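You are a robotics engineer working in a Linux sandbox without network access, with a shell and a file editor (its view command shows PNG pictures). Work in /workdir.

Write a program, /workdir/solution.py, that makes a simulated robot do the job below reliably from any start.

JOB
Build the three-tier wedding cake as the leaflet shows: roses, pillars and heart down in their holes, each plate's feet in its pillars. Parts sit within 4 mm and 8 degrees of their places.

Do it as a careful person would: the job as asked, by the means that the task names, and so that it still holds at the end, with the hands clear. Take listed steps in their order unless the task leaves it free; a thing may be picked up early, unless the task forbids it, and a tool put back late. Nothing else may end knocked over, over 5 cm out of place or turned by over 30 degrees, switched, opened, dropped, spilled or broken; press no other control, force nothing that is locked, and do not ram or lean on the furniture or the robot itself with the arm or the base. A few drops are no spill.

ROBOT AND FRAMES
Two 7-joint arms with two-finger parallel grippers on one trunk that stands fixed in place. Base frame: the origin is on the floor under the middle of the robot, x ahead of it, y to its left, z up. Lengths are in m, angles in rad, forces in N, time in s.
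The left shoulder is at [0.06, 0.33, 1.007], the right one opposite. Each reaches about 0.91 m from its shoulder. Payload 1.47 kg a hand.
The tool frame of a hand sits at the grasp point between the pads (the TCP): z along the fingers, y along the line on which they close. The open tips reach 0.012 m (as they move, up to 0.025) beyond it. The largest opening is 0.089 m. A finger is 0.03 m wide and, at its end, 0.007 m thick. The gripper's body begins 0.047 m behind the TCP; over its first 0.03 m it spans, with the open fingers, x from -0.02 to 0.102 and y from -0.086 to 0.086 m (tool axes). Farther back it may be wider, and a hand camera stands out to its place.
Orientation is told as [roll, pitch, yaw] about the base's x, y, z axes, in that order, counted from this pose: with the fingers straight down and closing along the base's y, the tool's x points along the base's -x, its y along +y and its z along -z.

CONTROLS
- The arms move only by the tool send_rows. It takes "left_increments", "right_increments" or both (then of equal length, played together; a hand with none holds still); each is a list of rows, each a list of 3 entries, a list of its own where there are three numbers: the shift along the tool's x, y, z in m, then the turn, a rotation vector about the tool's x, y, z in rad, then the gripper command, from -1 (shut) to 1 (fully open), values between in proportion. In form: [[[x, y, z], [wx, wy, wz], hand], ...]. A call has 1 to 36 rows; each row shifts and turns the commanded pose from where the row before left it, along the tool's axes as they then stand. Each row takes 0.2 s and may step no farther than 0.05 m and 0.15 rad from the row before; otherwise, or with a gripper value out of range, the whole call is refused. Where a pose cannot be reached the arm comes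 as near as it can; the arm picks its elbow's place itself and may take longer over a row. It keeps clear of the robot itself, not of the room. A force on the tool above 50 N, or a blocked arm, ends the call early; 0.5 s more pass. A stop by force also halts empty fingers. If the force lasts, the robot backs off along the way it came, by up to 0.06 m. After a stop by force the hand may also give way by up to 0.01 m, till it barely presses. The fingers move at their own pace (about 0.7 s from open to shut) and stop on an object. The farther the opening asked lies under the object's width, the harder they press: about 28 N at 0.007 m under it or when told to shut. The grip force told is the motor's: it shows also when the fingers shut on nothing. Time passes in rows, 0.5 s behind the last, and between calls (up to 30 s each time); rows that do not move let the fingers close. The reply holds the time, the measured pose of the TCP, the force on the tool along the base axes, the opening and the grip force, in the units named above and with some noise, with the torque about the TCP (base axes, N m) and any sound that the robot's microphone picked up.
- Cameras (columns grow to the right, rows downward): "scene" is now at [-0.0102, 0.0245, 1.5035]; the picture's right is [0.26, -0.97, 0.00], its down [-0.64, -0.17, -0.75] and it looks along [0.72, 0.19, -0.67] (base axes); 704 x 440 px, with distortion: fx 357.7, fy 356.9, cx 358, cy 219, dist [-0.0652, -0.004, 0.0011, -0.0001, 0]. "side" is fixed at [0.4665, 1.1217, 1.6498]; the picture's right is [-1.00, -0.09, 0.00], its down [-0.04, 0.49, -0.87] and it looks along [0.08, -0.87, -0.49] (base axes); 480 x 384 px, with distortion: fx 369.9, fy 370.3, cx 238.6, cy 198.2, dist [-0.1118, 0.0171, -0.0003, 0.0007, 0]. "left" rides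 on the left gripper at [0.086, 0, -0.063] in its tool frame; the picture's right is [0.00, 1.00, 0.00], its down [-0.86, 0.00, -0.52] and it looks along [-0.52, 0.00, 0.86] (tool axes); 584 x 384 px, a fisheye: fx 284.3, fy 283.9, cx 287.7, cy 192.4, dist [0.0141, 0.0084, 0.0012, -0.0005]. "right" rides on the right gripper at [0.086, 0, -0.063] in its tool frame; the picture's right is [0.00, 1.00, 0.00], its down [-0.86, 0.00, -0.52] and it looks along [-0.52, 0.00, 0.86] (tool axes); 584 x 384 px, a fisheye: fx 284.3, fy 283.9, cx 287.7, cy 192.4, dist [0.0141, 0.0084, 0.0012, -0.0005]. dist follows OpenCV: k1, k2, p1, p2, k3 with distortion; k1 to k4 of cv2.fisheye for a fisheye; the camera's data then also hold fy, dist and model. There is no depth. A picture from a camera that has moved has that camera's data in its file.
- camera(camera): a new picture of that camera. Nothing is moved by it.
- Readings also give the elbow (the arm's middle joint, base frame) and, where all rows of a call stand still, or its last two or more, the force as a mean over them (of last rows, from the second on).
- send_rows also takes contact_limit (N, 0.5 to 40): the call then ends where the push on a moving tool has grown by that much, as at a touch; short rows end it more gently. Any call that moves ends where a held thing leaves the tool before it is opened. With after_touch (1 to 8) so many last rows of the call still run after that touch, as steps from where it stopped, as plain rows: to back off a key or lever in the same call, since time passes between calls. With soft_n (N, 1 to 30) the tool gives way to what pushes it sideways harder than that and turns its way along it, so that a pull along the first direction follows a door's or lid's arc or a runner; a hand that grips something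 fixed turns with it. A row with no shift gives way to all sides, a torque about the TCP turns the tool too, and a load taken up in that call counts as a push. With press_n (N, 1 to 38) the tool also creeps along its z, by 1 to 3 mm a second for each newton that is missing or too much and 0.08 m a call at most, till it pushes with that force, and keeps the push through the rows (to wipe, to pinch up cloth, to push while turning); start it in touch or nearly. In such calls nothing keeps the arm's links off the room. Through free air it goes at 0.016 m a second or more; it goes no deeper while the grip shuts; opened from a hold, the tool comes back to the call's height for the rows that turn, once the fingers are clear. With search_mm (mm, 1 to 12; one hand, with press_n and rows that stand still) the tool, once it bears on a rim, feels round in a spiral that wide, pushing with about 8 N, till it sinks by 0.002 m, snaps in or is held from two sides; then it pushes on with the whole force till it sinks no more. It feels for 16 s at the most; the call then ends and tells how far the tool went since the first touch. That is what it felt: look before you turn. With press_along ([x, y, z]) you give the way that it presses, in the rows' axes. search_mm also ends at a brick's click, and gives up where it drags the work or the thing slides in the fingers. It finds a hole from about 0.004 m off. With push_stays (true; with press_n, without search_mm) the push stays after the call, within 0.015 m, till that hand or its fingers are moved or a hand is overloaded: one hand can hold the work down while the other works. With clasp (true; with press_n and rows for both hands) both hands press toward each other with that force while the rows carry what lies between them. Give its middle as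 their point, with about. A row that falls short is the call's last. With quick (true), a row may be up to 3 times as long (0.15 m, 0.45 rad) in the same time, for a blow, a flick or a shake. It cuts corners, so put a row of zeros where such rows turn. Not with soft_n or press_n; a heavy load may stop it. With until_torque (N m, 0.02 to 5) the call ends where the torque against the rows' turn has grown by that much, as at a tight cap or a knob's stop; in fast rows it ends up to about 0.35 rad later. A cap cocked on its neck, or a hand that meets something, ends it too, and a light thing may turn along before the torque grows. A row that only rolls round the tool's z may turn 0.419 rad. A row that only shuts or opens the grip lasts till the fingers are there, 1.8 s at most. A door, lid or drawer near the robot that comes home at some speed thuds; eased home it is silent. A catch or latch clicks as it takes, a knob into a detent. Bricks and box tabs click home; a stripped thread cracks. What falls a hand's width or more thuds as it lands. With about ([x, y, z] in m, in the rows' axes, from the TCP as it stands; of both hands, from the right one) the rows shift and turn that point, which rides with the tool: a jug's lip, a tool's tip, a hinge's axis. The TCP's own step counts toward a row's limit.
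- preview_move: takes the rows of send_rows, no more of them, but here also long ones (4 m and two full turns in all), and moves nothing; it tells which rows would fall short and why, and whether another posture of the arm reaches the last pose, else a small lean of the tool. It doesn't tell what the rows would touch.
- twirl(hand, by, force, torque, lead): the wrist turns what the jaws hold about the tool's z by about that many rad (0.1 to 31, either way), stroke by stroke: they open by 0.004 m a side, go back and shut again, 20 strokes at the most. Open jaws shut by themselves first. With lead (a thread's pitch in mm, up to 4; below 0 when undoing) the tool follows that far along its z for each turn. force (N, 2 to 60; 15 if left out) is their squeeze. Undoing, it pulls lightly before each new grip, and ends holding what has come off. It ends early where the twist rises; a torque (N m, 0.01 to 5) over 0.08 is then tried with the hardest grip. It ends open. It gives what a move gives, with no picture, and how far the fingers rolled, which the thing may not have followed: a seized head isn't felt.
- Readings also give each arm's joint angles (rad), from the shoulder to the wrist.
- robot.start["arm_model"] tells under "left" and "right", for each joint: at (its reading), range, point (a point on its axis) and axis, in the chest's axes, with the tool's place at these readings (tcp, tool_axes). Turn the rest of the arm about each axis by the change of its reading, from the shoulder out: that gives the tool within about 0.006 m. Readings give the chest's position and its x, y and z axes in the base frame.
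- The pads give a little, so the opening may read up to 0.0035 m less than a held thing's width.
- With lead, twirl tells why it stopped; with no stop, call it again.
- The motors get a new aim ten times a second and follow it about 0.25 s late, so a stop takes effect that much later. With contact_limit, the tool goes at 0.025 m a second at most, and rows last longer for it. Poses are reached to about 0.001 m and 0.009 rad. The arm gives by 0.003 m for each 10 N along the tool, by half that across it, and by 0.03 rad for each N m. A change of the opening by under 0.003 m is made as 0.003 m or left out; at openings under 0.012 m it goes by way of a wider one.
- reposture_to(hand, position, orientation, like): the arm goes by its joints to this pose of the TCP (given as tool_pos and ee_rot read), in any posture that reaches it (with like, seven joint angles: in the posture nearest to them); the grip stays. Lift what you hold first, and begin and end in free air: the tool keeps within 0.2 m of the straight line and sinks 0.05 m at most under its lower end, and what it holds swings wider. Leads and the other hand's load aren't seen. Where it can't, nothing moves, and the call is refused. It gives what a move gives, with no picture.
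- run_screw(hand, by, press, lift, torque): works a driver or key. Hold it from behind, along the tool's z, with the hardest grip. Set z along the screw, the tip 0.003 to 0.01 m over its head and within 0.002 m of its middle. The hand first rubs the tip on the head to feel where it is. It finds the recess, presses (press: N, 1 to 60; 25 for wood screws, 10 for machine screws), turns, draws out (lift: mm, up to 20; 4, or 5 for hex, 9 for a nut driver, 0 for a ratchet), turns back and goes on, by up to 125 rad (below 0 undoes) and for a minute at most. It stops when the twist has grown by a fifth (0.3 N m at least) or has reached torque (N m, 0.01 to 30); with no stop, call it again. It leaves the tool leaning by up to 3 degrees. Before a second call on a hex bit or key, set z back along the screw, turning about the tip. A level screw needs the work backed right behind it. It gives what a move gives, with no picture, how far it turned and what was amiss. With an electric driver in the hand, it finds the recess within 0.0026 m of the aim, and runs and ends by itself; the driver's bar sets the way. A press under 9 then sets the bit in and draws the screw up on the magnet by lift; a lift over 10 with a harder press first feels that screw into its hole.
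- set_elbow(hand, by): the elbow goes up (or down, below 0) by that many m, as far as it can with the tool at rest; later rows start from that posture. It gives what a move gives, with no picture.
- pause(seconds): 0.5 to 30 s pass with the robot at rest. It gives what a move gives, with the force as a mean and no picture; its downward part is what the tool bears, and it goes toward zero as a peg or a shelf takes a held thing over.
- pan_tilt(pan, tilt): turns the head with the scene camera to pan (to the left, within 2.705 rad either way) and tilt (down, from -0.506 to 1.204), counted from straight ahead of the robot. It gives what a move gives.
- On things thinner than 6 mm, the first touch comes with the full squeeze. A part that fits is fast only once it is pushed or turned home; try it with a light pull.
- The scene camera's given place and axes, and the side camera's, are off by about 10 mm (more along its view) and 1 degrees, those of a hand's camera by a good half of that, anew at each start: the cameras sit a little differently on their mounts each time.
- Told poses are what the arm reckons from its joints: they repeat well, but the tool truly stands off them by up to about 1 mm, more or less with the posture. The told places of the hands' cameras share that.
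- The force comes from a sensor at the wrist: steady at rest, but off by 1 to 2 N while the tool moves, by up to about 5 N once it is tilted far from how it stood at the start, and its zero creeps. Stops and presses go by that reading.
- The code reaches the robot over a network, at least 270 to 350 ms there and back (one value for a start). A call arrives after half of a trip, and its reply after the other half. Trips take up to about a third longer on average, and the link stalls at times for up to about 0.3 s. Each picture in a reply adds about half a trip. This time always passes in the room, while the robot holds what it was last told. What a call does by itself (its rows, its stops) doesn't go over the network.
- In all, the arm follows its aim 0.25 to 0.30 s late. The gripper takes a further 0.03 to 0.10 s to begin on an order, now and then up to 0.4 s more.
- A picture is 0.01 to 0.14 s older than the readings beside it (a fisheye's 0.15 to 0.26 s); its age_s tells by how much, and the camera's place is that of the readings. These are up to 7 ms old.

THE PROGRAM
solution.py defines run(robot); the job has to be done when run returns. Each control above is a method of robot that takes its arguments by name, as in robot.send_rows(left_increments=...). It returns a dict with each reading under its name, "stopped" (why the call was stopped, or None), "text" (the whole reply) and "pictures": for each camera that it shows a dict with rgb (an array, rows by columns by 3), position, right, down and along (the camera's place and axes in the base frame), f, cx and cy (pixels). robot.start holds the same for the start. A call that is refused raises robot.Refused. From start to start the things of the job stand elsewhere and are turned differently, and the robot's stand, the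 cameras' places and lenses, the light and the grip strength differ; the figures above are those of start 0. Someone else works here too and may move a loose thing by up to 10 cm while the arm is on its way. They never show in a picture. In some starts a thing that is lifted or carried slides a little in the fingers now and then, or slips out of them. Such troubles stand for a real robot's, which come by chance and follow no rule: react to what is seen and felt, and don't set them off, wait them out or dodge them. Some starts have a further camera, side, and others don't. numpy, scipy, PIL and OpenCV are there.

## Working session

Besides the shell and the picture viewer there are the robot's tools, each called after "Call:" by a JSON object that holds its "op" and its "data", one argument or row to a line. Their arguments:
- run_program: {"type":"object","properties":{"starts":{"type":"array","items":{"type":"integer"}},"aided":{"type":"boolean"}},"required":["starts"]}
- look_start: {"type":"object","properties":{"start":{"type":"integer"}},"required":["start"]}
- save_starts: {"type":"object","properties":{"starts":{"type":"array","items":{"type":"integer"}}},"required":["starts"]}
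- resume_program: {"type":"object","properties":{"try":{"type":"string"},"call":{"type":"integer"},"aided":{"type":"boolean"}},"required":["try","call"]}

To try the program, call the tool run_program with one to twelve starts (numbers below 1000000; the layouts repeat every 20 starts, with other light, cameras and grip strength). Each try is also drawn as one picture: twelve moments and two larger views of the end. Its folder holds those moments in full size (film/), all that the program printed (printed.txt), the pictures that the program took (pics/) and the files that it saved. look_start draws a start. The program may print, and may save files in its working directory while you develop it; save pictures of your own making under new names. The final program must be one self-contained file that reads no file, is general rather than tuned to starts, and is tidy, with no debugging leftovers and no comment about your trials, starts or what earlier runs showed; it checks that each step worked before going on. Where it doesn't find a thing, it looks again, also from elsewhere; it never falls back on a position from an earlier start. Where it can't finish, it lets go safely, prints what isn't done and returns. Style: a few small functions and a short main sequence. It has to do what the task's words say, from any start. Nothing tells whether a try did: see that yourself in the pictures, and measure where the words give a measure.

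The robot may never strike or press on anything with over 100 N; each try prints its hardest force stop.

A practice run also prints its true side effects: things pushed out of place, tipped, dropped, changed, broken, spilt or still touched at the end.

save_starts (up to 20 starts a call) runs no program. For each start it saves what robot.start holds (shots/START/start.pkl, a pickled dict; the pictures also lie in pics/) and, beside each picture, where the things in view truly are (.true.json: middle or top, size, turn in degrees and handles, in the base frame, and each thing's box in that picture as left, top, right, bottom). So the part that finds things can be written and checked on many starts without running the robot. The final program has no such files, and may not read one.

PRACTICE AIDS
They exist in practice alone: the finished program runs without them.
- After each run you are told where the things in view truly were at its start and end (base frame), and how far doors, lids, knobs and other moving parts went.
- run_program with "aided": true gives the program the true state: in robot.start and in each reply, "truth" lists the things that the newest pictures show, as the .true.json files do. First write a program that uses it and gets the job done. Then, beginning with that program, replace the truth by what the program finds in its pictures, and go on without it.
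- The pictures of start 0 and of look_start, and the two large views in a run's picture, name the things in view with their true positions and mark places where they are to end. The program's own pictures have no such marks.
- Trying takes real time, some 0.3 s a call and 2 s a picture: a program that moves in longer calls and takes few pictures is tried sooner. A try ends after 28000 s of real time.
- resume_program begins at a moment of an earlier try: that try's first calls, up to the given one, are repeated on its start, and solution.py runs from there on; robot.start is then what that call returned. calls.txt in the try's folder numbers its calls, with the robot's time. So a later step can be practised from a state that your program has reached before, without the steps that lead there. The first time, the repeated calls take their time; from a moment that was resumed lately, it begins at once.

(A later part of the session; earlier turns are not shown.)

```bash
cd /workdir; ls; cat mk.sh; wc -l src/*; cat src/d_work.py
```

```text
dev
log.txt
mk.sh
pics
runs
shots
solution.py
src
start0
#!/bin/bash
# mk.sh [final|extra.py]
cd /workdir/src
if [ "$1" = final ]; then cat [a-y]_*.py | grep -v '# DEV$' > ../solution.py; else cat [a-z]_*.py $1 > ../solution.py; fi
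cd ..; python -c "import solution"; wc -l solution.py
  155 src/a_model.py
  251 src/b_hand.py
  316 src/c_sight.py
  280 src/d_work.py
  321 src/e_tier.py
   67 src/x1.py
   11 src/x10.py
   17 src/x11.py
   15 src/x12.py
   18 src/x13.py
   21 src/x14.py
   20 src/x15.py
   12 src/x16.py
   45 src/x2.py
   85 src/x3.py
   85 src/x4.py
   13 src/x5.py
   12 src/x6.py
   23 src/x7.py
   16 src/x8.py
   27 src/x9.py
   40 src/z_dev.py
 1850 total
# ---------------------------------------------------------------- survey

def overview(hand, attempt):
    """Three pictures of the hand's half of the table, from other places at each attempt."""
    views, shift = [], (0.0, 0.0, 0.0) if attempt == 0 else 0.035 * level(2.4 * attempt) + 0.02 * UP
    for x, y, heading in ((0.60, 0.42, 0), (0.58, 0.29, 0), (0.57, 0.15, -10)):
        place = np.array([x, y * hand.side, USUAL_WORK_HEIGHT + 0.15]) + shift
        hand.travel((place, aim(radians(heading) * hand.side, radians(57))))
        views.append(hand.look())
    return views


def first_found(findings, name):
    found = next(filter(None, findings), None)
    if found is None:
        raise Trouble(f"the {name} was not found")
    return found


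def circle_tier(hand, tier):
    """Pictures of the bottom tier from several sides; the last shows the fingertips against its icing."""
    heading = hand.heading_to(tier.at)
    poses = [facing(tier.at, aim(heading, radians(tilt), radians(roll) * hand.side), distance, up, aside * hand.side)
             for tilt, roll, distance, up, aside in ((55, 0, 0.27, 8, 28), (60, 35, 0.23, 8, 0), (60, -35, 0.23, 8, 0),
                                                     (75, 0, 0.26, 0, 0), (55, 0, 0.27, 8, -28))]
    poses.append(facing(tier.at - 0.035 * tier.axes[:, 0], aim(tier.yaw, radians(60)), 0.19, up=-8))
    hand.travel(poses[0])
    views = [hand.look()]
    for pose in poses[1:]:
        hand.move(pose)
        views.append(hand.look())
    hand.move(hand.raised(0.04))
    return views


def calibrate(hand, views):
    """Learns the camera's mounting and the arm's offset from the bottom tier's holes and the fingertips."""
    scene, points = hand.scene, table_grid(USUAL_WORK_HEIGHT, 0.001)
    tier = first_found((search_tier(view, BOTTOM, points) for view in views[::-1]), BOTTOM.name)
    views = views + circle_tier(hand, tier)
    hand.white += np.median(views[-1].colours(grid(tier.at + 0.03 * tier.axes[:, 0], 0.03, 0.002)), axis=(0, 1))
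    seen = [(view, search_tier(view, BOTTOM, grid(tier.at, 0.14, 0.001), tier.yaw)) for view in views]
    sightings = [s for view, rough in seen if rough for s in sight_holes(view, rough)]
    if len(sightings) < 25:
        raise Trouble(f"the {hand.name} camera could not be calibrated")
    tier = fit_mount(hand, tier, sightings)
    sightings = [s for view in views for s in sight_holes(view, tier, 0.003)]
    tier = fit_mount(hand, tier, sightings, (views[-1], *sight_fingertips(views[-1])))
    bottom = scene.tiers.setdefault(BOTTOM, tier)
    log(hand.name, "bottom", tier.at, np.degrees(tier.yaw), "offset", (bottom.at - tier.at) * 1e3)  # DEV
    if norm(bottom.at - tier.at) > 0.006:
        bottom.settle(tier)  # it was moved since the other hand saw it
    hand.offset, hand.calibrated = bottom.at - tier.at, True
    hand.goal, scene.mat = (hand.goal[0] + hand.offset, hand.goal[1]), bottom.at[2] - BOTTOM.height


def find_tiers(views, scene):
    """Finds the tiers that no hand has moved yet."""
    bottom, riser_top = scene.tiers[BOTTOM], scene.mat + RISER_HEIGHT
    empty = min(6, len(bottom.holes()[0]) - len(bottom.pegs))
    if empty > 2:
        points = table_grid(bottom.at[2], 0.001)
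        findings = (search_tier(view, BOTTOM, points, bottom.yaw, empty) for view in views[::-1])
        seen = next(filter(None, findings), bottom)
        if norm((seen.at - bottom.at)[:2]) > 0.005 and abs(seen.at[2] - bottom.at[2]) < 0.01:
            bottom.settle(Tier(BOTTOM, np.r_[seen.at[:2], bottom.at[2]], seen.yaw))
    if scene.is_untouched(MIDDLE):
        points = table_grid(riser_top + MIDDLE.height, 0.001)
        findings = (search_tier(view, MIDDLE, points, bottom.yaw) for view in views)
        scene.tiers[MIDDLE] = first_found(findings, MIDDLE.name)
        scene.tiers[MIDDLE].at[2] = riser_top + MIDDLE.height
    if scene.is_untouched(TOP):
        others = [bottom, scene.tiers[MIDDLE]]
        scene.tiers[TOP] = first_found([search_top_tier(views, riser_top + TOP.height, others)], TOP.name)
    scene.stands += [(*tier.at[:2], tier.kind.riser, riser_top) for tier in scene.tiers.values() if not tier.placed]
    log("tiers", *[t.at for t in scene.tiers.values()])  # DEV


def find_pegs(views, scene):
    """Finds the pegs that still stand in their holders."""
    seat, scene.pegs = scene.mat + HOLDER_HEIGHT, []
    for kind in PEG_KINDS:
        taken = [(t.at, t.kind.cake) for t in scene.tiers.values()] + [(p.at, p.kind.radius) for p in scene.pegs]
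        scene.pegs += search_pegs(views, kind, seat, scene.left_over(kind), taken)
    scene.stands += [(*peg.at[:2], 0.038, seat) for peg in scene.pegs]


def survey(hands, scene, attempt):
    """Looks over the table with both hands and finds all that is not yet built in."""
    views = []
    for hand in hands:
        hand.set_gap(0.0)
        if attempt == 0:
            hand.unfold()
    for hand in hands:
        views += overview(hand, attempt)
        if not hand.calibrated:
            calibrate(hand, views[-3:])
        hand.rest()
    find_tiers(views, scene)
    find_pegs(views, scene)


# ---------------------------------------------------------------- pegs

PEG_AHEAD = 0.011  # a peg is held this far ahead of the TCP, at the fingers' lowest corner
Grip = namedtuple("Grip", "hand pick put")


def peg_pose(kind, seat, axes):
    return seat + kind.grip * UP - PEG_AHEAD * level(bearing(axes[:, 2])), axes


def peg_gap(kind):
    return 2 * kind.radius + 0.011


def nearer_first(hands, place):
    return sorted(hands, key=lambda hand: norm(place - hand.arm.shoulder))


def best_axes(hand, peg, seat, tilt, headings):
    """Cost and tool axes of the roomiest reachable way to hold a peg at a seat, or None."""
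    options = []
    for heading in headings:
        axes = aim(heading, tilt)
        gaps = hand.gaps(peg_pose(peg.kind, seat, axes), peg_gap(peg.kind), peg)
        if gaps.min() > 0.001:
            options.append((np.clip(0.008 - gaps, 0, None).max(initial=0, where=gaps > 0.0032) * 100
                            + abs(heading - hand.heading_to(seat)), axes))
    options.sort(key=lambda option: option[0])
    return next((o for o in options[:4] if hand.arm.posture(*peg_pose(peg.kind, seat, o[1])) is not None), None)


def plan_grip(hands, peg, hole, yaw):
    """Chooses the hand and the tool's axes for taking a peg and for putting it in."""
    def headings(hand, seat, facing_yaw):
        return [facing_yaw] if peg.kind is HEART else hand.heading_to(seat) + radians(np.arange(-42, 43, 6))

    for hand in nearer_first(hands, peg.at):
        for tilt in radians((57, 52, 62, 47)):
            pick = best_axes(hand, peg, peg.at, tilt, headings(hand, peg.at, peg.yaw))
            put = pick and best_axes(hand, peg, hole, tilt, headings(hand, hole, yaw))
            if put:
                log("plan", hand.name, np.degrees([tilt, bearing(pick[1][:, 2]), bearing(put[1][:, 2])]), pick[0], put[0])  # DEV
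                return Grip(hand, pick[1], put[1])
    raise Trouble(f"no hand can bring the {peg.kind.name} to its hole")


def above(hand, kind, seat, axes):
    """The pose with the camera straight over a peg and the fingers clear of it."""
    camera = axes @ (CAMERA_AT + [-0.86 * hand.mount[1] - 0.52 * hand.mount[2], hand.mount[0], 0])
    return seat + (kind.height + 0.038) * UP - camera * [1, 1, 0], axes


def look_for_peg(hand, kind, near, axes):
    """The place and yaw of a peg seen from above, at a second look from higher up if need be."""
    place, _ = above(hand, kind, near, axes)
    for rise in (0.0, 0.025):
        if norm(place + rise * UP - hand.goal[0]) > 0.002:
            hand.move((np.r_[hand.goal[0][:2], place[2] + rise], axes), (place + rise * UP, axes), step=0.012)
        found = centre_peg(hand.look(), kind, near)
        if found:
            return found
    raise Trouble(f"the {kind.name} does not stand where it should")


def holds(hand, kind):
    return abs(hand.gap - 2 * kind.radius) < 0.006


def take_peg(hand, peg, axes):
    """Looks at the peg from above, grips it and draws it out. Returns its seat in the tool frame."""
    kind = peg.kind
    hand.travel(above(hand, kind, peg.at, axes))
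    hand.set_gap(peg_gap(kind))
    peg.at, peg.yaw = look_for_peg(hand, kind, peg.at, axes)
    axes = axes if kind is not HEART else turned((peg.yaw - bearing(axes[:, 2])) * UP) @ axes
    place, _ = peg_pose(kind, peg.at, axes)
    hand.move((np.r_[place[:2], hand.goal[0][2] - 0.005], axes), (place, axes), step=0.012)
    hand.set_gap(0.0)
    if not holds(hand, kind):
        raise Trouble(f"the {kind.name} was not gripped")
    hand.look()  # DEV
    seat = hand.axes.T @ (peg.at - hand.place) * [1, 0, 1]
    hand.load = peg
    hand.load_points = seat + box_points((-0.008, 0.008), (-0.008, 0.008), (-kind.pin, 0.0)) @ axes
    hand.move(hand.raised(kind.pin + 0.012), step=0.01)
    return seat


def sight_hole(hand, tier, number, seat, axes):
    """Brings the held peg before a hole of the tier and returns where that hole is seen."""
    seated = tier.holes()[0][number] - axes @ seat
    start = seated - 0.075 * level(bearing(axes[:, 2]))
    rise = next(rise for rise in np.arange(hand.load.kind.pin + 0.012, 0.5, 0.005) if all(
        hand.gaps((place + rise * UP, axes), hand.gap).min() > 0.01 for place in np.linspace(start, seated, 6)))
    hand.travel((start + rise * UP, axes))
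    sightings = [s for s in sight_holes(hand.look(), tier) if s[1] not in tier.pegs]
    if not sightings:
        raise Trouble(f"the {tier.kind.name}'s holes are not where they were")
    seen = fit_tier(tier, sightings, np.array([0.005, 0.005, 0.0005, 1e-4, 1e-4, 0.01]))
    log("refresh", len(sightings), (seen.at - tier.at) * 1e3, np.degrees(seen.yaw), misfit(seen, sightings).round(1))  # DEV
    return seen.holes()[0][number]


def probe_offsets():
    """Places to try around a hole, nearest first."""
    rings = ((0.0, 1), (0.003, 6), (0.0057, 12), (0.0084, 18))
    return [radius * level(2 * np.pi * (i / count - 0.25)) for radius, count in rings for i in range(count)]


def push_peg(hand, kind, seated):
    """Lowers the held peg, yielding to the hole's chamfer. Returns how far it stays short of its seat."""
    (place, axes), free, short = seated, hand.force, kind.pin
    for limit in (2.5, 4.0, 5.0, 5.0, 5.0):
        hand.follow(between(hand.goal, (place - 0.001 * UP, axes), 0.0015, 1), contact_limit=limit)
        gain, short = short - (hand.place[2] - place[2]), hand.place[2] - place[2]
        log("probe", kind.name, (place - seated[0]) * 1e3, "short", short * 1e3, hand.force - free)  # DEV
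        if short < 0.005 or gain < (0.002 if limit < 3 else 0.0005):
            break
        push = (hand.force - free) * [1, 1, 0]
        give = 0.0006 * push / max(1.0, norm(push) / 1.5)
        place = place + give
        hand.follow([(hand.goal[0] + give, axes)])
    return short


def insert_peg(hand, kind, seated):
    """Brings the held peg down into its hole, feeling around where it meets the rim, and lets go."""
    place, axes = seated
    for offset in probe_offsets():
        over = place + offset + (kind.pin + 0.005) * UP
        height = max(over[2], hand.goal[0][2] - 0.001)
        hand.move((np.r_[hand.goal[0][:2], height], axes), (np.r_[over[:2], height], axes), (over, axes), step=0.02)
        log("try", offset * 1e3)  # DEV
        short = push_peg(hand, kind, (place + offset, axes))
        if not holds(hand, kind):
            raise Trouble(f"the {kind.name} slipped out of the fingers")
        if short < kind.pin / 2:
            hand.release(peg_gap(kind))
            return
    raise Trouble(f"the {kind.name} did not go into its hole")


def place_peg(hands, peg, tier, number):
    """Moves a peg into the tier's hole of this number, or else back into its holder."""
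    kind = peg.kind
    log("=== peg", kind.name, peg.at, "->", tier.holes()[0][number])  # DEV
    hand, pick, put = plan_grip(hands, peg, tier.holes()[0][number], tier.yaw)
    hands[hand is hands[0]].rest()
    seat = take_peg(hand, peg, pick)
    try:
        hole = sight_hole(hand, tier, number, seat, put)
        insert_peg(hand, kind, (hole - put @ seat, put))
    except Trouble:
        if holds(hand, kind):
            hand.travel((peg.at - pick @ seat + (kind.pin + 0.012) * UP, pick))
            insert_peg(hand, kind, (peg.at - pick @ seat, pick))
        raise
    hand.scene.pegs.remove(peg)
    if norm(look_for_peg(hand, kind, hole, put)[0] - hole) > 0.006:
        raise Trouble(f"the {kind.name} does not stand in its hole")
    tier.pegs[number] = kind


def fill_holes(hands, tier, kinds):
    """Puts pegs into the holes given as {number: kind}, the holes farthest from the hand first."""
    def spare(kind):
        pegs = [peg for peg in hands[0].scene.pegs if peg.kind is kind]
        return first_found(sorted(pegs, key=lambda peg: norm(peg.at - tier.at)), kind.name)

    def distance(number):
        return norm(tier.holes()[0][number] - nearer_first(hands, spare(kinds[number]).at)[0].arm.shoulder)

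    for number in sorted(kinds.keys() - tier.pegs.keys(), key=distance, reverse=True):
        place_peg(hands, spare(kinds[number]), tier, number)
    checkpoint(hands, kinds[max(kinds)].name)  # DEV
```

```bash
cd /workdir; cat src/c_sight.py
```

```text
# ---------------------------------------------------------------- sight

class View:
    """A picture of a hand's fisheye camera."""

    def __init__(self, picture, hand):
        self.picture, self.hand, self.tool = picture, hand, hand.pose
        self.logs = np.log(picture["rgb"].astype(np.float32) + 4)
        self.told = Rotation.from_matrix(np.c_[picture["right"], picture["down"], picture["along"]]).as_matrix()

    def camera(self, mount=None):
        mount = self.hand.mount if mount is None else mount
        return self.hand.offset + self.picture["position"] + self.told @ mount[:3], self.told @ turned(mount[3:])

    def pixels(self, points, mount=None):
        origin, axes = self.camera(mount)
        local, picture = (points - origin) @ axes, self.picture
        aside = np.hypot(local[..., 0], local[..., 1]) + 1e-9
        angle = np.arctan2(aside, local[..., 2])
        scale = angle * np.polyval(np.r_[picture["dist"][::-1], 1.0], angle ** 2) / aside
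        return local[..., :2] * scale[..., None] * [picture["f"], picture["fy"]] + [picture["cx"], picture["cy"]]

    def colours(self, points):
        """Log colours at a grid of points, counted from the icing's; black outside the picture."""
        pixels = self.pixels(points).astype(np.float32)
        return cv2.remap(self.logs, pixels, None, cv2.INTER_LINEAR, borderValue=(1.4,) * 3) - self.hand.white


def grid(centre, half, cell, axes=np.eye(3)):
    """Points of a rectangle in the plane of the first two axes."""
    u, v = (np.arange(-int(h / cell), int(h / cell) + 1) * cell for h in np.broadcast_to(half, 2))
    return centre + u[:, None, None] * axes[:, 0] + v[None, :, None] * axes[:, 1]


def brightness(colours):
    return np.exp(colours.mean(axis=-1)).astype(np.float32)


def likeness(colours, name):
    """From 0 to 1: how much each point has the named colour."""
    red, gold, light = colours[..., 0] - colours[..., 1], colours[..., 1] - colours[..., 2], colours[..., 1]
    limits = {"red": [(red - 0.7) / 0.2],
              "pink": [(red - 0.2) / 0.2, (0.8 - red) / 0.1, (0.05 - gold) / 0.1, (-0.85 - light) / 0.2],
              "petal": [(red - 0.2) / 0.25, (0.1 - gold) / 0.1],
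              "gold": [(gold - 0.32) / 0.2],
              "white": [(light + 0.4) / 0.7, (0.1 - gold) / 0.06, (0.1 - red) / 0.06]}[name]
    return np.clip(np.min(limits, axis=0) + 0.5, 0, 1).astype(np.float32)


def ring_mean(image, inner, outer, cell):
    """At each point, the image's mean over a ring around it."""
    reach = int(outer / cell) + 1
    radius = np.hypot(*np.mgrid[-reach:reach + 1, -reach:reach + 1]) * cell
    kernel = np.clip(np.minimum(outer - radius, radius - inner if inner else cell) / cell + 0.5, 0, 1)
    return cv2.filter2D(image, -1, kernel / kernel.sum())


def peak(score, points):
    """The highest score and its place."""
    index = np.unravel_index(score.argmax(), score.shape)
    return score[index], points[index]


def dark_spots(view, points):
    """Round dark spots on icing within a grid of points: their places, and which are wide."""
    cell = norm(points[1, 0] - points[0, 0])
    image = brightness(view.colours(points))
    kernel = np.ones((int(0.02 / cell) | 1,) * 2)
    ground = cv2.morphologyEx(cv2.GaussianBlur(image, (0, 0), 0.0005 / cell), cv2.MORPH_CLOSE, kernel)
    excess = 0.78 - image / ground
    count, labels, stats, _ = cv2.connectedComponentsWithStats((excess > 0).astype(np.uint8))
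    places, wide = [], []
    for label in range(1, count):
        left, top, width, height, area = stats[label]
        window = np.s_[top:top + height, left:left + width]
        diameter = 2 * cell * np.sqrt(area / np.pi)
        if (0.004 < diameter < 0.02 and 0.6 < width / height < 1.6 and area > 0.62 * width * height
                and ground[window].min() > 0.45 * np.percentile(ground, 95)):
            weight = np.minimum(excess[window], 0.15) * (labels[window] == label)
            places.append(np.tensordot(weight, points[window], 2) / weight.sum())
            wide.append(diameter > 0.0108)
    return np.reshape(places, (-1, 3)), np.array(wide, bool)


def table_grid(height, cell):
    """Points over all that the arms can reach in front of the robot."""
    return grid(np.array([0.76, 0.0, height]), (0.26, 0.62), cell)


def search_tier(view, kind, points, near_yaw=0.0, needed=6):
    """Finds a tier by so many holes of its pattern, seen anywhere near the height of these points."""
    places, wide = dark_spots(view, points)
    spots = places[:, 0] + 1j * places[:, 1]
    holes = Tier(kind, np.zeros(3), 0.0).holes()[0]
    model = holes[:, 0] + 1j * holes[:, 1]
    best = needed - 1, None, None
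    for first, second in permutations(spots[wide], 2):
        factor = (second - first) / (model[-1] - model[-2])
        centre = first - factor * model[-2]
        if 0.87 < abs(factor) < 1.15:
            hits = (abs(centre + factor * model[:, None] - spots).min(axis=1) < 0.004).sum()
            best = max(best, (hits, centre, factor), key=lambda item: item[0])
    _, centre, factor = best
    if centre is None:
        return None
    origin = view.camera()[0]
    seen = np.array([centre.real, centre.imag, points[0, 0, 2]])
    return Tier(kind, origin + (seen - origin) / abs(factor), nearest_turn(np.angle(factor), np.pi / 2, near_yaw))


def sight_holes(view, tier, within=0.006):
    """The tier's holes that show near where they are expected: (view, number, pixel) for each."""
    places, wide = dark_spots(view, grid(tier.at, tier.kind.cake + within, 0.0004, tier.axes))
    sightings = []
    for number, (hole, is_wide) in enumerate(zip(*tier.holes())):
        away = norm(places - hole, axis=1) + (wide != is_wide)
        if len(away) and away.min() < within:
            sightings.append((view, number, view.pixels(places[away.argmin()])))
    return sightings


def shifted(tier, change):
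    """A copy of the tier, shifted and turned by six numbers."""
    copy = Tier(tier.kind, tier.at + change[:3], 0.0)
    copy.axes = turned(change[3:]) @ tier.axes
    return copy


def misfit(tier, sightings, mount=None):
    holes = tier.holes()[0]
    return np.concatenate([view.pixels(holes[number], mount) - pixel for view, number, pixel in sightings])


def fit_tier(tier, sightings, freedom):
    """The tier's pose that fits the sightings; `freedom` is how unsure each of the six numbers is."""
    def errors(change):
        return np.r_[misfit(shifted(tier, change * freedom), sightings) / 0.4, change]

    return shifted(tier, least_squares(errors, np.zeros(6), loss="soft_l1").x * freedom)


def search_fingertips(view, points):
    """The point of a grid across and along the shut fingers where their dark bar ends."""
    across, along = np.mgrid[-16:17, -48:49] * norm(points[1, 0] - points[0, 0])
    bar, ahead = (abs(across) < 0.004) & (along < 0), (abs(across) < 0.004) & (along > 0) & (along < 0.002)
    beside = (abs(abs(across) - 0.007) < 0.001) & (abs(along + 0.003) < 0.003)
    kernel = bar / bar.sum() - ahead / ahead.sum() / 2 - beside / beside.sum() / 2
    dark = (brightness(view.colours(points)) < 0.55).astype(np.float32)
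    value, place = peak(cv2.filter2D(dark, -1, kernel, borderType=cv2.BORDER_CONSTANT), points)
    log("fingertips", value)  # DEV
    if value < 0.6:
        raise Trouble(f"the {view.hand.name} fingertips do not show")
    return place


def sight_fingertips(view):
    """The pixel of the middle of the shut fingers' front edge, seen against icing, and its place."""
    place, axes = view.tool
    tip, cell, plane = place + axes @ [FINGER_HALF_WIDTH, 0, tip_length(0)], 0.0002, axes[:, [1, 2, 0]]
    points = grid(search_fingertips(view, grid(tip, (0.02, 0.035), 0.0005, plane)), (0.007, 0.004), cell, plane)
    image = brightness(view.colours(points))
    dark = np.clip((np.percentile(image, 85) - image) / np.ptp(np.percentile(image, [15, 85])) * 2 - 0.5, 0, 1)
    across = dark[:, :12].mean(axis=1)
    middle = np.average(np.arange(len(across)), weights=across)
    length = dark[np.add.outer([-22, 14], np.arange(9)).ravel() + int(middle)].mean(axis=0).sum()
    return view.pixels(points[0, 0] + cell * (middle * axes[:, 1] + (length - 0.5) * axes[:, 2])), tip


def fit_mount(hand, tier, sightings, fingertips=None):
    """Fits the camera's mounting together with the pose of the level tier that it saw."""
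    def errors(x):
        holes = misfit(shifted(tier, np.r_[x[6:9], 0, 0, x[9]]), sightings, x[:6])
        if fingertips is None:
            return holes
        view, pixel, tip = fingertips
        return np.r_[holes, np.tile(view.pixels(tip, x[:6]) - pixel, 40)]

    fit = least_squares(errors, np.r_[hand.mount, np.zeros(4)], loss="soft_l1", x_scale=0.001)
    hand.mount = fit.x[:6]
    log(hand.name, "mount", hand.mount * 1e3, "n", len(sightings), "rms", np.sqrt(np.mean(fit.fun ** 2)))  # DEV
    return shifted(tier, np.r_[fit.x[6:9], 0, 0, fit.x[9]])


def mark_height(kind):
    """The height at which a peg is looked for."""
    return kind.height * (1.0 if kind.colour == "white" else 0.75 if kind is HEART else 0.6)


def heart_score(view, points):
    """How well the heart, facing the robot, shows: gold within its outline and none around it."""
    across, score = np.arange(-24, 25) * norm(points[1, 0] - points[0, 0]), 0.0
    for rise, half_width in ((-0.020, 0.012), (0.0, 0.022), (0.034, 0.0)):
        inside, outside = abs(across) < half_width, abs(across) > 1.3 * half_width
        kernel = inside / max(1, inside.sum()) - 0.7 * outside / outside.sum()
        score = score + cv2.filter2D(likeness(view.colours(points + rise * UP), "gold"), -1, kernel[None]) / 2
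    return cv2.blur(score, (7, 1))


def peg_score(view, kind, points):
    """Up to 1: how well a standing peg of this kind shows at each point."""
    if kind is HEART:
        return heart_score(view, points)
    cell, radius = norm(points[1, 0] - points[0, 0]), kind.radius
    image = likeness(view.colours(points), kind.colour)
    if kind.colour == "white":
        dark = ring_mean(image, 0, 0.006, cell) + ring_mean(image, radius + 0.001, radius + 0.004, cell)
        return ring_mean(image, 0.0075, radius - 0.001, cell) - dark / 2
    return ring_mean(image, 0, 0.85 * radius, cell) - ring_mean(image, 1.25 * radius, 1.7 * radius, cell)


def search_pegs(views, kind, seat, count, taken):
    """Up to `count` standing pegs that two views agree on, away from the (place, radius) pairs taken."""
    points = table_grid(seat + mark_height(kind), 0.0015)
    score = np.sort([peg_score(view, kind, points) for view in views], axis=0)[-2]
    found = []
    for _ in range(count):
        for place, radius in taken + [(peg.at, 0.02) for peg in found]:
            score[norm(points[..., :2] - place[:2], axis=-1) < radius + 0.01] = 0
        value, place = peak(score, points)
        log("search", kind.name, value, place)  # DEV
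        if value > 0.35:
            found.append(Peg(kind, np.r_[place[:2], seat]))
    return found


def circle_score(view, points, radii):
    """Up to 1: how well edges run along circles of these radii around each point."""
    cell = norm(points[1, 0] - points[0, 0])
    image = cv2.GaussianBlur(view.colours(points).mean(axis=-1).astype(np.float32), (0, 0), 0.0005 / cell)
    slope = np.tensordot([1, 1j], np.gradient(image, cell), 1)
    edges = slope ** 2 / (abs(slope) ** 2 + 35.0 ** 2)
    reach = int(max(radii) / cell) + 4
    around = np.tensordot([1, 1j], np.mgrid[-reach:reach + 1, -reach:reach + 1], 1) * cell
    rings = [np.exp(-((abs(around) - radius) / 0.0004) ** 2) for radius in radii]
    kernel = np.mean([ring / ring.sum() for ring in rings], axis=0) * np.exp(2j * np.angle(around))
    return sum(cv2.filter2D(part(edges).copy(), -1, part(kernel).copy()) for part in (np.real, np.imag))


def socket_score(view, kind, points):
    """How well a pillar's top with its socket shows at each point."""
    return circle_score(view, points, (SOCKET_RADIUS - 0.001, SOCKET_RADIUS, kind.radius - 0.0003))


def centre_peg(view, kind, near):
    """The exact place and yaw of a peg seen from above, or None if it doesn't stand there."""
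    height, cell = mark_height(kind), 0.0002
    points = grid(near + height * UP, kind.radius + 0.016, cell)
    away = norm(points[..., :2] - near[:2], axis=-1)
    if kind.colour == "white":
        value, place = peak(socket_score(view, kind, points) * (away < 0.012), points)
        log("socket", value, (place - height * UP - near) * 1e3)  # DEV
        return (place - height * UP, 0.0) if value > 0.42 else None
    image = likeness(view.colours(points), "gold" if kind.colour == "gold" else "petal")
    outlines = cv2.findContours((cv2.blur(image, (5, 5)) > 0.5).astype(np.uint8),
                                cv2.RETR_EXTERNAL, cv2.CHAIN_APPROX_SIMPLE)[0]
    mask = np.zeros(image.shape, np.uint8)
    cv2.drawContours(mask, sorted(outlines, key=cv2.contourArea)[-1:], -1, 1, cv2.FILLED)
    spots = points[mask > 0] - height * UP
    share = len(spots) * cell ** 2 / (np.pi * kind.radius ** 2)
    log("blob", kind.name, share, (spots.mean(axis=0) - near) * 1e3 if len(spots) else "")  # DEV
    if kind is HEART:
        return centre_heart(spots) if 0.12 < share < 0.45 else None
    return (spots.mean(axis=0) - kind.radius * ROSE_BULGE, 0.0) if 0.55 < share < 1.25 else None


def centre_heart(spots):
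    """The heart's place and the way it faces, from the points of its two lobes."""
    lobes = spots[norm(spots - spots.mean(axis=0), axis=1) > 0.012]
    middle = lobes.mean(axis=0)
    wide = np.linalg.svd(lobes - middle, full_matrices=False)[2][0]
    middle += wide * np.percentile((lobes - middle) @ wide, [2, 98]).mean()
    return middle, nearest_turn(bearing(wide) + np.pi / 2, np.pi)


def lone_holes(view, height):
    """The narrow holes at this height that have nothing but icing around them."""
    places, wide = dark_spots(view, table_grid(height, 0.001))
    for place in places[~wide]:
        points = grid(place, 0.036, 0.001)
        around = abs(norm(points - place, axis=-1) - 0.023) < 0.013
        if (likeness(view.colours(points), "white")[around] > 0.3).mean() > 0.97:
            yield place


def search_top_tier(views, height, others):
    """Finds the top tier by its single hole, which two views have to agree on."""
    found = [place for view in views for place in lone_holes(view, height)
             if all(norm((place - other.at)[:2]) > other.kind.cake + 0.02 for other in others)]
    pair = min(combinations(found, 2), key=lambda pair: norm(pair[0] - pair[1]), default=None)
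    if pair is None or norm(pair[0] - pair[1]) > 0.005:
        return None
    return Tier(TOP, np.mean(pair, axis=0), others[0].yaw)


def outline_score(view, tier):
    """How well white ends at the outlines of a tier's top and plate."""
    kind, around = tier.kind, np.array([level(angle) for angle in radians(np.arange(0, 360, 10))])
    rings = np.array([around * (radius + margin) - depth * UP for margin in (-0.004, 0.004)
                      for radius, depth in ((kind.cake, 0.003), (kind.plate, kind.height - 0.002))])
    return likeness(view.colours(tier.at + rings @ tier.axes.T), "white").mean(axis=1) @ [1, 1, -1, -1]


def garland_yaw(view, tier):
    """A tier's yaw from the eight swags of its garland: the one nearest to the yaw known so far."""
    origin = tier.axes.T @ (view.camera()[0] - tier.at)
    angles = bearing(origin) + radians(np.arange(-45, 45, 0.5))
    depths = np.arange(0.005, 0.034, 0.0003)
    around = np.array([level(angle) for angle in angles]) * (tier.kind.cake + 0.001)
    colours = view.colours(tier.at + (around[:, None] - depths[:, None] * UP) @ tier.axes.T)
    gold = np.clip(colours[..., 1] - colours[..., 2] - 0.1, 0, None) ** 2 + 1e-9
    sag = gold @ depths / gold.sum(axis=1)
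    wave = np.mean((sag.mean() - sag) * np.exp(8j * angles))
    log("garland", abs(wave), np.degrees(np.angle(wave) / 8))  # DEV
    return tier.yaw + (np.angle(wave) / 8 if abs(wave) > 0.001 else 0.0)
```

```bash
cd /workdir; cat src/a_model.py src/b_hand.py
```

```text
"""Builds the three-tier wedding cake of the leaflet with two arms and their hand cameras."""
from collections import namedtuple
from contextlib import suppress
from itertools import combinations, permutations, product

import cv2
import numpy as np
from numpy import radians
from numpy.linalg import norm
from scipy.optimize import least_squares
from scipy.spatial.transform import Rotation

# ---------------------------------------------------------------- the kit

# A peg is anything that stands in a hole. Its heights count from the surface it stands on.
PegKind = namedtuple("PegKind", "name count radius height pin grip colour")
RED = PegKind("red rose", 1, 0.021, 0.028, 0.020, 0.031, "red")
PINK = PegKind("pink rose", 4, 0.016, 0.021, 0.020, 0.029, "pink")
YELLOW = PegKind("yellow rose", 4, 0.0135, 0.017, 0.020, 0.029, "gold")
LONG = PegKind("long pillar", 4, 0.013, 0.066, 0.022, 0.056, "white")
SHORT = PegKind("short pillar", 4, 0.012, 0.046, 0.022, 0.036, "white")
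HEART = PegKind("heart", 1, 0.025, 0.054, 0.020, 0.046, "gold")
PEG_KINDS = RED, PINK, YELLOW, HEART, LONG, SHORT

# Radii of the plate, the cake, the rings of rose holes and pillar holes, and the riser it waits on.
TierKind = namedtuple("TierKind", "name height plate cake roses pillars riser centre_hole")
BOTTOM = TierKind("bottom tier", 0.083, 0.120, 0.100, 0.079, 0.052, None, True)
MIDDLE = TierKind("middle tier", 0.060, 0.085, 0.068, 0.052, 0.036, 0.040, False)
TOP = TierKind("top tier", 0.056, 0.065, 0.048, None, None, 0.026, True)

HOLDER_HEIGHT = 0.023
RISER_HEIGHT = 0.025
PLATE_THICKNESS = 0.004
FOOT_LENGTH = 0.006
SOCKET_RADIUS = 0.007
ROSE_BULGE = np.array([0.0, 0.1, 0.0])  # a bloom's outline is lopsided by this share of its radius
USUAL_WORK_HEIGHT = 0.82  # only starts the search; the true height is measured

UP = np.array([0.0, 0.0, 1.0])
FINGERS_DOWN = np.diag([-1.0, 1.0, -1.0])


class Trouble(Exception):
    """A step did not work."""


def turned(vector):
    return Rotation.from_rotvec(vector).as_matrix()


def turn_of(matrix):
    return Rotation.from_matrix(matrix).as_rotvec()


def level(angle):
    """The level unit vector at this angle from the base's x."""
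    return np.array([np.cos(angle), np.sin(angle), 0.0])


def bearing(vector):
    return np.arctan2(vector[1], vector[0])


def nearest_turn(angle, period, near=0.0):
    return near + (angle - near + period / 2) % period - period / 2


def aim(heading, tilt, roll=0.0):
    """Tool axes with the fingers `tilt` from straight down; without roll the camera is on top."""
    ahead = level(heading)
    z = np.sin(tilt) * ahead - np.cos(tilt) * UP
    y = np.cross(ahead, UP)
    return np.column_stack([np.cross(y, z), y, z]) @ turned([0, 0, roll])


class Peg:
    """A peg that waits in its holder."""

    def __init__(self, kind, at):
        self.kind, self.at, self.yaw = kind, np.array(at, float), 0.0


class Tier:
    """`at` is the middle of the cake's top, `axes` its orientation, `pegs` what is in which hole."""

    def __init__(self, kind, at, yaw):
        self.kind, self.at, self.axes = kind, np.array(at, float), turned(yaw * UP)
        self.pegs, self.placed, self.handled = {}, kind is BOTTOM, False

    def settle(self, seen):
        """Takes over the place and the yaw of a measured copy."""
        self.at, self.axes = seen.at, turned(seen.yaw * UP)

    @property
    def yaw(self):
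        return bearing(self.axes[:, 0])

    def ring(self, radius, phase):
        if radius is None:
            return []
        return [self.at + self.axes @ level(phase + i * np.pi / 2) * radius for i in range(4)]

    def rose_holes(self):
        return [self.at] * self.kind.centre_hole + self.ring(self.kind.roses, 0.0)

    def pillar_holes(self):
        return self.ring(self.kind.pillars, np.pi / 4)

    def holes(self):
        """The places of all holes, and which of them are the wide ones."""
        narrow, wide = self.rose_holes(), self.pillar_holes()
        return np.array(narrow + wide), np.arange(len(narrow + wide)) >= len(narrow)


class Scene:
    """What is known about the table: tiers, pegs and their stands."""

    def __init__(self):
        self.tiers, self.pegs, self.stands = {}, [], []
        self.mat = USUAL_WORK_HEIGHT - BOTTOM.height

    def is_placed(self, kind):
        return kind in self.tiers and self.tiers[kind].placed

    def is_untouched(self, kind):
        return kind not in self.tiers or not self.tiers[kind].handled

    def left_over(self, kind):
        """How many pegs of this kind are not in the cake yet."""
        return kind.count - sum(list(tier.pegs.values()).count(kind) for tier in self.tiers.values())

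    def columns(self, without=None):
        """Everything as upright cylinders, the mat first: rows of x, y, radius, top."""
        rows = [(0.0, 0.0, 9.0, self.mat)] + self.stands
        for tier in self.tiers.values():
            if tier is not without:
                x, y, z = tier.at
                rows.append((x, y, tier.kind.cake, z))
                rows.append((x, y, tier.kind.plate, z - tier.kind.height + 0.008))
                if tier.handled and not tier.placed:  # it may lean on any side of its riser
                    rows.append((x, y, tier.kind.plate + 0.04, z + 0.02))
                holes = tier.holes()[0]
                rows += [(*holes[number][:2], kind.radius, z + kind.height) for number, kind in tier.pegs.items()]
        rows += [(*peg.at[:2], peg.kind.radius, peg.at[2] + peg.kind.height)
                 for peg in self.pegs if peg is not without]
        return np.array(rows)

    def gaps(self, points, without=None):
        """How far these points stay from each thing."""
        columns = self.columns(without)
        aside = np.hypot(points[:, :1] - columns[:, 0], points[:, 1:2] - columns[:, 1]) - columns[:, 2]
        above = points[:, 2:] - columns[:, 3]
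        return np.maximum(aside, above).min(axis=0)


# ---------------------------------------------------------------- the hands

CAMERA_AT = np.array([0.086, 0.0, -0.063])
FINGER_HALF_WIDTH = 0.015
JOINT_STRIDES = (0.6, 0.7), (0.1, 0.2), (0.04, 0.1)  # shorter moves by the joints keep nearer to the straight way


def tip_length(gap):
    """How far the fingertips reach beyond the TCP."""
    return np.interp(gap, [0.0, 0.03, 0.06, 0.089], [0.024, 0.0245, 0.0205, 0.012])


def box_points(*spans):
    axes = [np.linspace(a, b, int(abs(b - a) / 0.014) + 2) for a, b in spans]
    return np.stack(np.meshgrid(*axes), axis=-1).reshape(-1, 3)


def gripper_points(gap):
    """Points that fill the gripper, its camera and the wrist, in the tool frame."""
    tip, pad, width = tip_length(gap), gap / 2, (-FINGER_HALF_WIDTH, FINGER_HALF_WIDTH)
    half = np.vstack([
        box_points(width, (pad, pad + 0.007), (tip - 0.013, tip)),
        box_points(width, (pad, pad + 0.015), (tip - 0.032, tip - 0.013)),
        box_points(width, (pad, pad + 0.030), (tip - 0.055, tip - 0.034)),
        box_points(width, (0.0, 0.056 + 0.34 * gap), (-0.056, -0.042)),
        box_points((-0.020, 0.020), (0.0, 0.052), (-0.077, -0.047)),
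        box_points((-0.038, 0.038), (0.0, 0.045), (-0.230, -0.080)),
        box_points((-0.062, -0.038), (0.0, 0.018), (-0.120, -0.082)),
        box_points((0.040, 0.105), (0.0, 0.020), (-0.085, -0.050))])
    return np.vstack([half, half * [1, -1, 1]])


class Arm:
    """The kinematics of one arm."""

    PULL = np.array([0.2, 0.2, 0.2, 0.2, 1.0, 0.2, 0.2])  # toward the liked posture; the forearm's roll matters most

    def __init__(self, start, name):
        model = start["arm_model"][name]
        chest, origin = np.array(start["chest axes"]).T, np.array(start["chest position"])
        self.side = 1 if name == "left" else -1
        self.zero, self.limits = np.array(model["at"]), np.array(model["range"])
        self.points = np.array(model["point"]) @ chest.T + origin
        self.axes = np.array(model["axis"]) @ chest.T
        self.axes /= norm(self.axes, axis=1, keepdims=True)
        self.tcp, self.tool = chest @ model["tcp"] + origin, chest @ np.array(model["tool_axes"]).T
        self.shoulder = self.points[0]

    def forward(self, joints):
        """The tool's place and axes, and the Jacobian."""
        rotation, shift, points, axes = np.eye(3), np.zeros(3), [], []
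        steps = turned(self.axes * (joints - self.zero)[:, None])
        for point, axis, step in zip(self.points, self.axes, steps):
            points.append(rotation @ point + shift)
            axes.append(rotation @ axis)
            shift, rotation = shift + rotation @ (point - step @ point), rotation @ step
        tcp, axes = rotation @ self.tcp + shift, np.array(axes)
        return tcp, rotation @ self.tool, np.vstack([np.cross(axes, tcp - points).T, 0.3 * axes.T])

    def posture(self, place, axes, like=None):
        """Joint angles for a pose, by default with the elbow up, or None where it is out of easy reach."""
        roll = 0.8 * abs(axes[2, 1])  # with one finger over the other, this keeps the wrist's motor off the table
        elbow_up = [-self.side * bearing(place - self.shoulder), 0.6, 0, 2.0, roll, -0.3, 0]
        liked = np.array(elbow_up if like is None else like)
        joints = liked.copy()
        for step in range(70):
            tcp, tool, jacobian = self.forward(joints)
            error = np.r_[place - tcp, 0.3 * turn_of(axes @ tool.T)]
            inverse = jacobian.T @ np.linalg.inv(jacobian @ jacobian.T + 1e-4 * np.eye(6))
            change = inverse @ error
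            if step < 40:
                change += (np.eye(7) - inverse @ jacobian) @ (self.PULL * (liked - joints))
            elif norm(error) < 1e-4:
                return joints if joints[3] > 0.75 or like is not None else None
            change *= 0.3 / max(0.3, abs(change).max())
            joints = np.clip(joints + change, self.limits[:, 0] + 0.05, self.limits[:, 1] - 0.05)
        return None


def between(first, second, step, turn):
    """Poses along the straight way from one pose to another, the last one included."""
    shift, twist = second[0] - first[0], turn_of(first[1].T @ second[1])
    count = int(max(norm(shift) / step, norm(twist) / turn)) + 1
    return [(first[0] + shift * part, first[1] @ turned(twist * part))
            for part in np.arange(1, count + 1) / count]


class Hand:
    """One arm with its gripper and camera. A pose is a pair of place and axes."""

    def __init__(self, robot, name, scene):
        self.robot, self.name, self.scene = robot, name, scene
        self.arm = Arm(robot.start, name)
        self.side = self.arm.side
        self.mount = np.zeros(6)  # the camera's shift and turn from where it is told to be
        self.offset = np.zeros(3)  # brings this arm's readings into the scene's frame
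        self.white = np.zeros(3)  # the colour of icing in this camera
        self.calibrated = False
        self.load, self.load_points = None, np.zeros((0, 3))
        self.read(robot.start)
        self.goal, self.opening = self.pose, self.gap

    def read(self, reply):
        self.axes = Rotation.from_euler("xyz", reply[self.name + "_ee_rot"]).as_matrix() @ FINGERS_DOWN
        self.place = self.offset + reply[self.name + "_tool_pos"]
        self.pose = self.place, self.axes
        self.gap = reply[self.name + "_finger_gap"]
        self.force = np.array(reply[self.name + "_force"])
        self.joints = np.array(reply[self.name + "_joint angles"])
        self.reply = reply  # DEV

    def follow(self, poses, **options):
        """Plays one row for each pose. Returns why the arm stopped early, if it did."""
        grip = float(np.clip(self.opening / 0.0445 - 1, -1, 1))
        for first in range(0, len(poses), 36):
            rows, begun = [], self.goal[0]
            for place, axes in poses[first:first + 36]:
                was_at, was = self.goal
                rows.append([(was.T @ (place - was_at)).tolist(), turn_of(was.T @ axes).tolist(), grip])
                self.goal = place, axes
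            reply = self.robot.send_rows(**{self.name + "_increments": rows}, **options)
            self.read(reply)
            log(self.name, "rows", len(rows), "at", self.place, "err", (self.place - self.goal[0]) * 1e3, "q", self.joints.round(2), "F", self.force, "gap", self.gap, "t", reply["clock"], "G", reply[self.name + "_grasp_force"], reply["stopped"] or "")  # DEV
            if reply["stopped"] and "row's line" in reply["stopped"]:
                line = self.goal[0] - begun
                self.goal = begun + line * (line @ (self.place - begun)) / (line @ line), self.goal[1]
            elif reply["stopped"]:
                self.goal = self.pose
            if reply["stopped"]:
                return reply["stopped"]
        return None

    def move(self, *poses, step=0.035, turn=0.12):
        """Goes straight from pose to pose and checks that it arrived."""
        way = [row for pair in zip((self.goal,) + poses, poses) for row in between(*pair, step, turn)]
        stopped = self.follow(way)
        if stopped or norm(self.place - poses[-1][0]) > 0.008:
            self.goal = self.pose
            raise Trouble(f"the {self.name} arm did not arrive ({stopped or 'out of reach'})")
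        place, axes = self.goal  # rows are relative, so the goal is drawn to the readings lest it drift
        self.goal = (place + self.place) / 2, axes @ turned(turn_of(axes.T @ self.axes) / 2)

    def raised(self, height):
        return self.goal[0] + height * UP, self.goal[1]

    def set_gap(self, opening):
        if opening != self.opening:
            self.opening = opening
            self.follow([self.goal])

    def release(self, opening):
        self.load, self.load_points = None, np.zeros((0, 3))
        self.set_gap(opening)

    def reposture(self, place, axes):
        """Goes to a pose by the joints, into the elbow-up posture."""
        joints = self.arm.posture(place, axes)
        if joints is None:
            raise Trouble(f"the {self.name} arm cannot reach there")
        angles = Rotation.from_matrix(axes @ FINGERS_DOWN).as_euler("xyz")
        reply = self.robot.reposture_to(hand=self.name, position=(place - self.offset).tolist(),
                                        orientation=angles.tolist(), like=joints.tolist())
        self.read(reply)
        self.goal = (place, axes) if norm(self.place - place) < 0.003 else self.pose
        log(self.name, "reposture", self.place, "err", (self.place - place) * 1e3, "q", self.joints.round(2), "dq", abs(self.joints - joints).max().round(2), "gap", self.gap, "t", self.reply["clock"], self.reply["stopped"] or "")  # DEV
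        if reply["stopped"]:
            raise Trouble(f"the {self.name} arm was stopped ({reply['stopped']})")

    def gaps(self, pose, opening, without=None):
        points = np.vstack([gripper_points(opening), self.load_points])
        return self.scene.gaps(pose[0] + points @ pose[1].T, without or self.load)

    def swept(self, first, second, stride):
        """The poses on a way by the joints, or None where it leaves the arm's reach."""
        stops = [self.arm.posture(*first, like=self.joints)]
        stops += [self.arm.posture(*pose) for pose in between(first, second, *stride)]
        if any(joints is None for joints in stops):
            return None
        return [self.arm.forward(joints)[:2] for a, b in zip(stops, stops[1:])
                for joints in np.linspace(a, b, int(abs(b - a).max() / 0.04) + 2)]

    def route(self, target, stride=None):
        """The lowest pair of poses over here and over the target between which the way is clear.

        The way is straight or, with a stride, one by the joints.
        """
        opening = max(self.opening, self.gap)
        wanted = np.minimum(0.015, np.minimum(*(self.gaps(p, opening) for p in (self.goal, target))) - 0.003)
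        low, best = min(self.goal[0][2], target[0][2]), (np.inf, [self.goal, target])
        ways = [[self.goal, target]] + [
            [(np.r_[place[:2] - back * level(bearing(axes[:, 2]))[:2], max(place[2], low + rise)], axes)
             for place, axes in (self.goal, target)]
            for rise, back in product(np.arange(0.03, 0.45, 0.035), (0.0, 0.06))]
        for first, second in ways:
            middle = self.swept(first, second, stride) if stride else between(first, second, 0.015, 0.1)
            if middle:
                poses = between(self.goal, first, 0.015, 1) + middle + between(second, target, 0.015, 1)
                shortfall = max((wanted - self.gaps(pose, opening)).max() for pose in poses)
                if shortfall <= 0:
                    return first, second
                best = min(best, (shortfall, [first, second]), key=lambda option: option[0])
        log("route falls short by", best[0])  # DEV
        return best[1]

    def travel(self, target):
        """Goes to a pose by the joints, so that the wrist never turns over on the way."""
        for stride in JOINT_STRIDES:
            first, second = self.route(target, stride)
            if norm(first[0] - self.goal[0]) > 0.001:
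                self.move(first)
            with suppress(self.robot.Refused):
                for pose in between(first, second, *stride):
                    self.reposture(*pose)
                break
            log("REFUSED reposture", stride)  # DEV
        else:
            self.carry(target)
        self.move(target)  # even where nothing is left to go, this lets the arm stop swaying

    def carry(self, target):
        """Goes to a pose slowly and without tilting what it holds."""
        self.move(*self.route(target), target, step=0.015, turn=0.05)

    def unfold(self):
        """Rolls the wrist to the middle of its range: the camera comes to the front."""
        self.move((self.goal[0], turned(-self.joints[6] * self.arm.axes[6]) @ self.goal[1]))

    def rest(self, back_out=0.0):
        """Goes to its own side of the table, clear of everything."""
        place = np.array([0.66, 0.47 * self.side, self.scene.mat + 0.2])
        if norm(self.place - place) > 0.02:
            if back_out:
                self.move((self.goal[0] - back_out * self.axes[:, 2], self.goal[1]), step=0.01)
            self.travel((place, aim(radians(10) * self.side, radians(60))))

    def heading_to(self, place):
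        return bearing(place - self.arm.shoulder)

    def look(self):
        view = View(self.robot.camera(camera=self.name)["pictures"][self.name], self)
        keep(self, view)  # DEV
        return view


def facing(target, axes, distance, up=10, aside=0):
    """The pose that shows a target so many degrees above and beside the camera's axis."""
    pitch = radians(up) - np.arctan2(0.52, 0.86)
    ray = np.array([np.sin(pitch), np.tan(radians(aside)), np.cos(pitch)])
    return target - axes @ (CAMERA_AT + distance * ray / norm(ray)), axes
```

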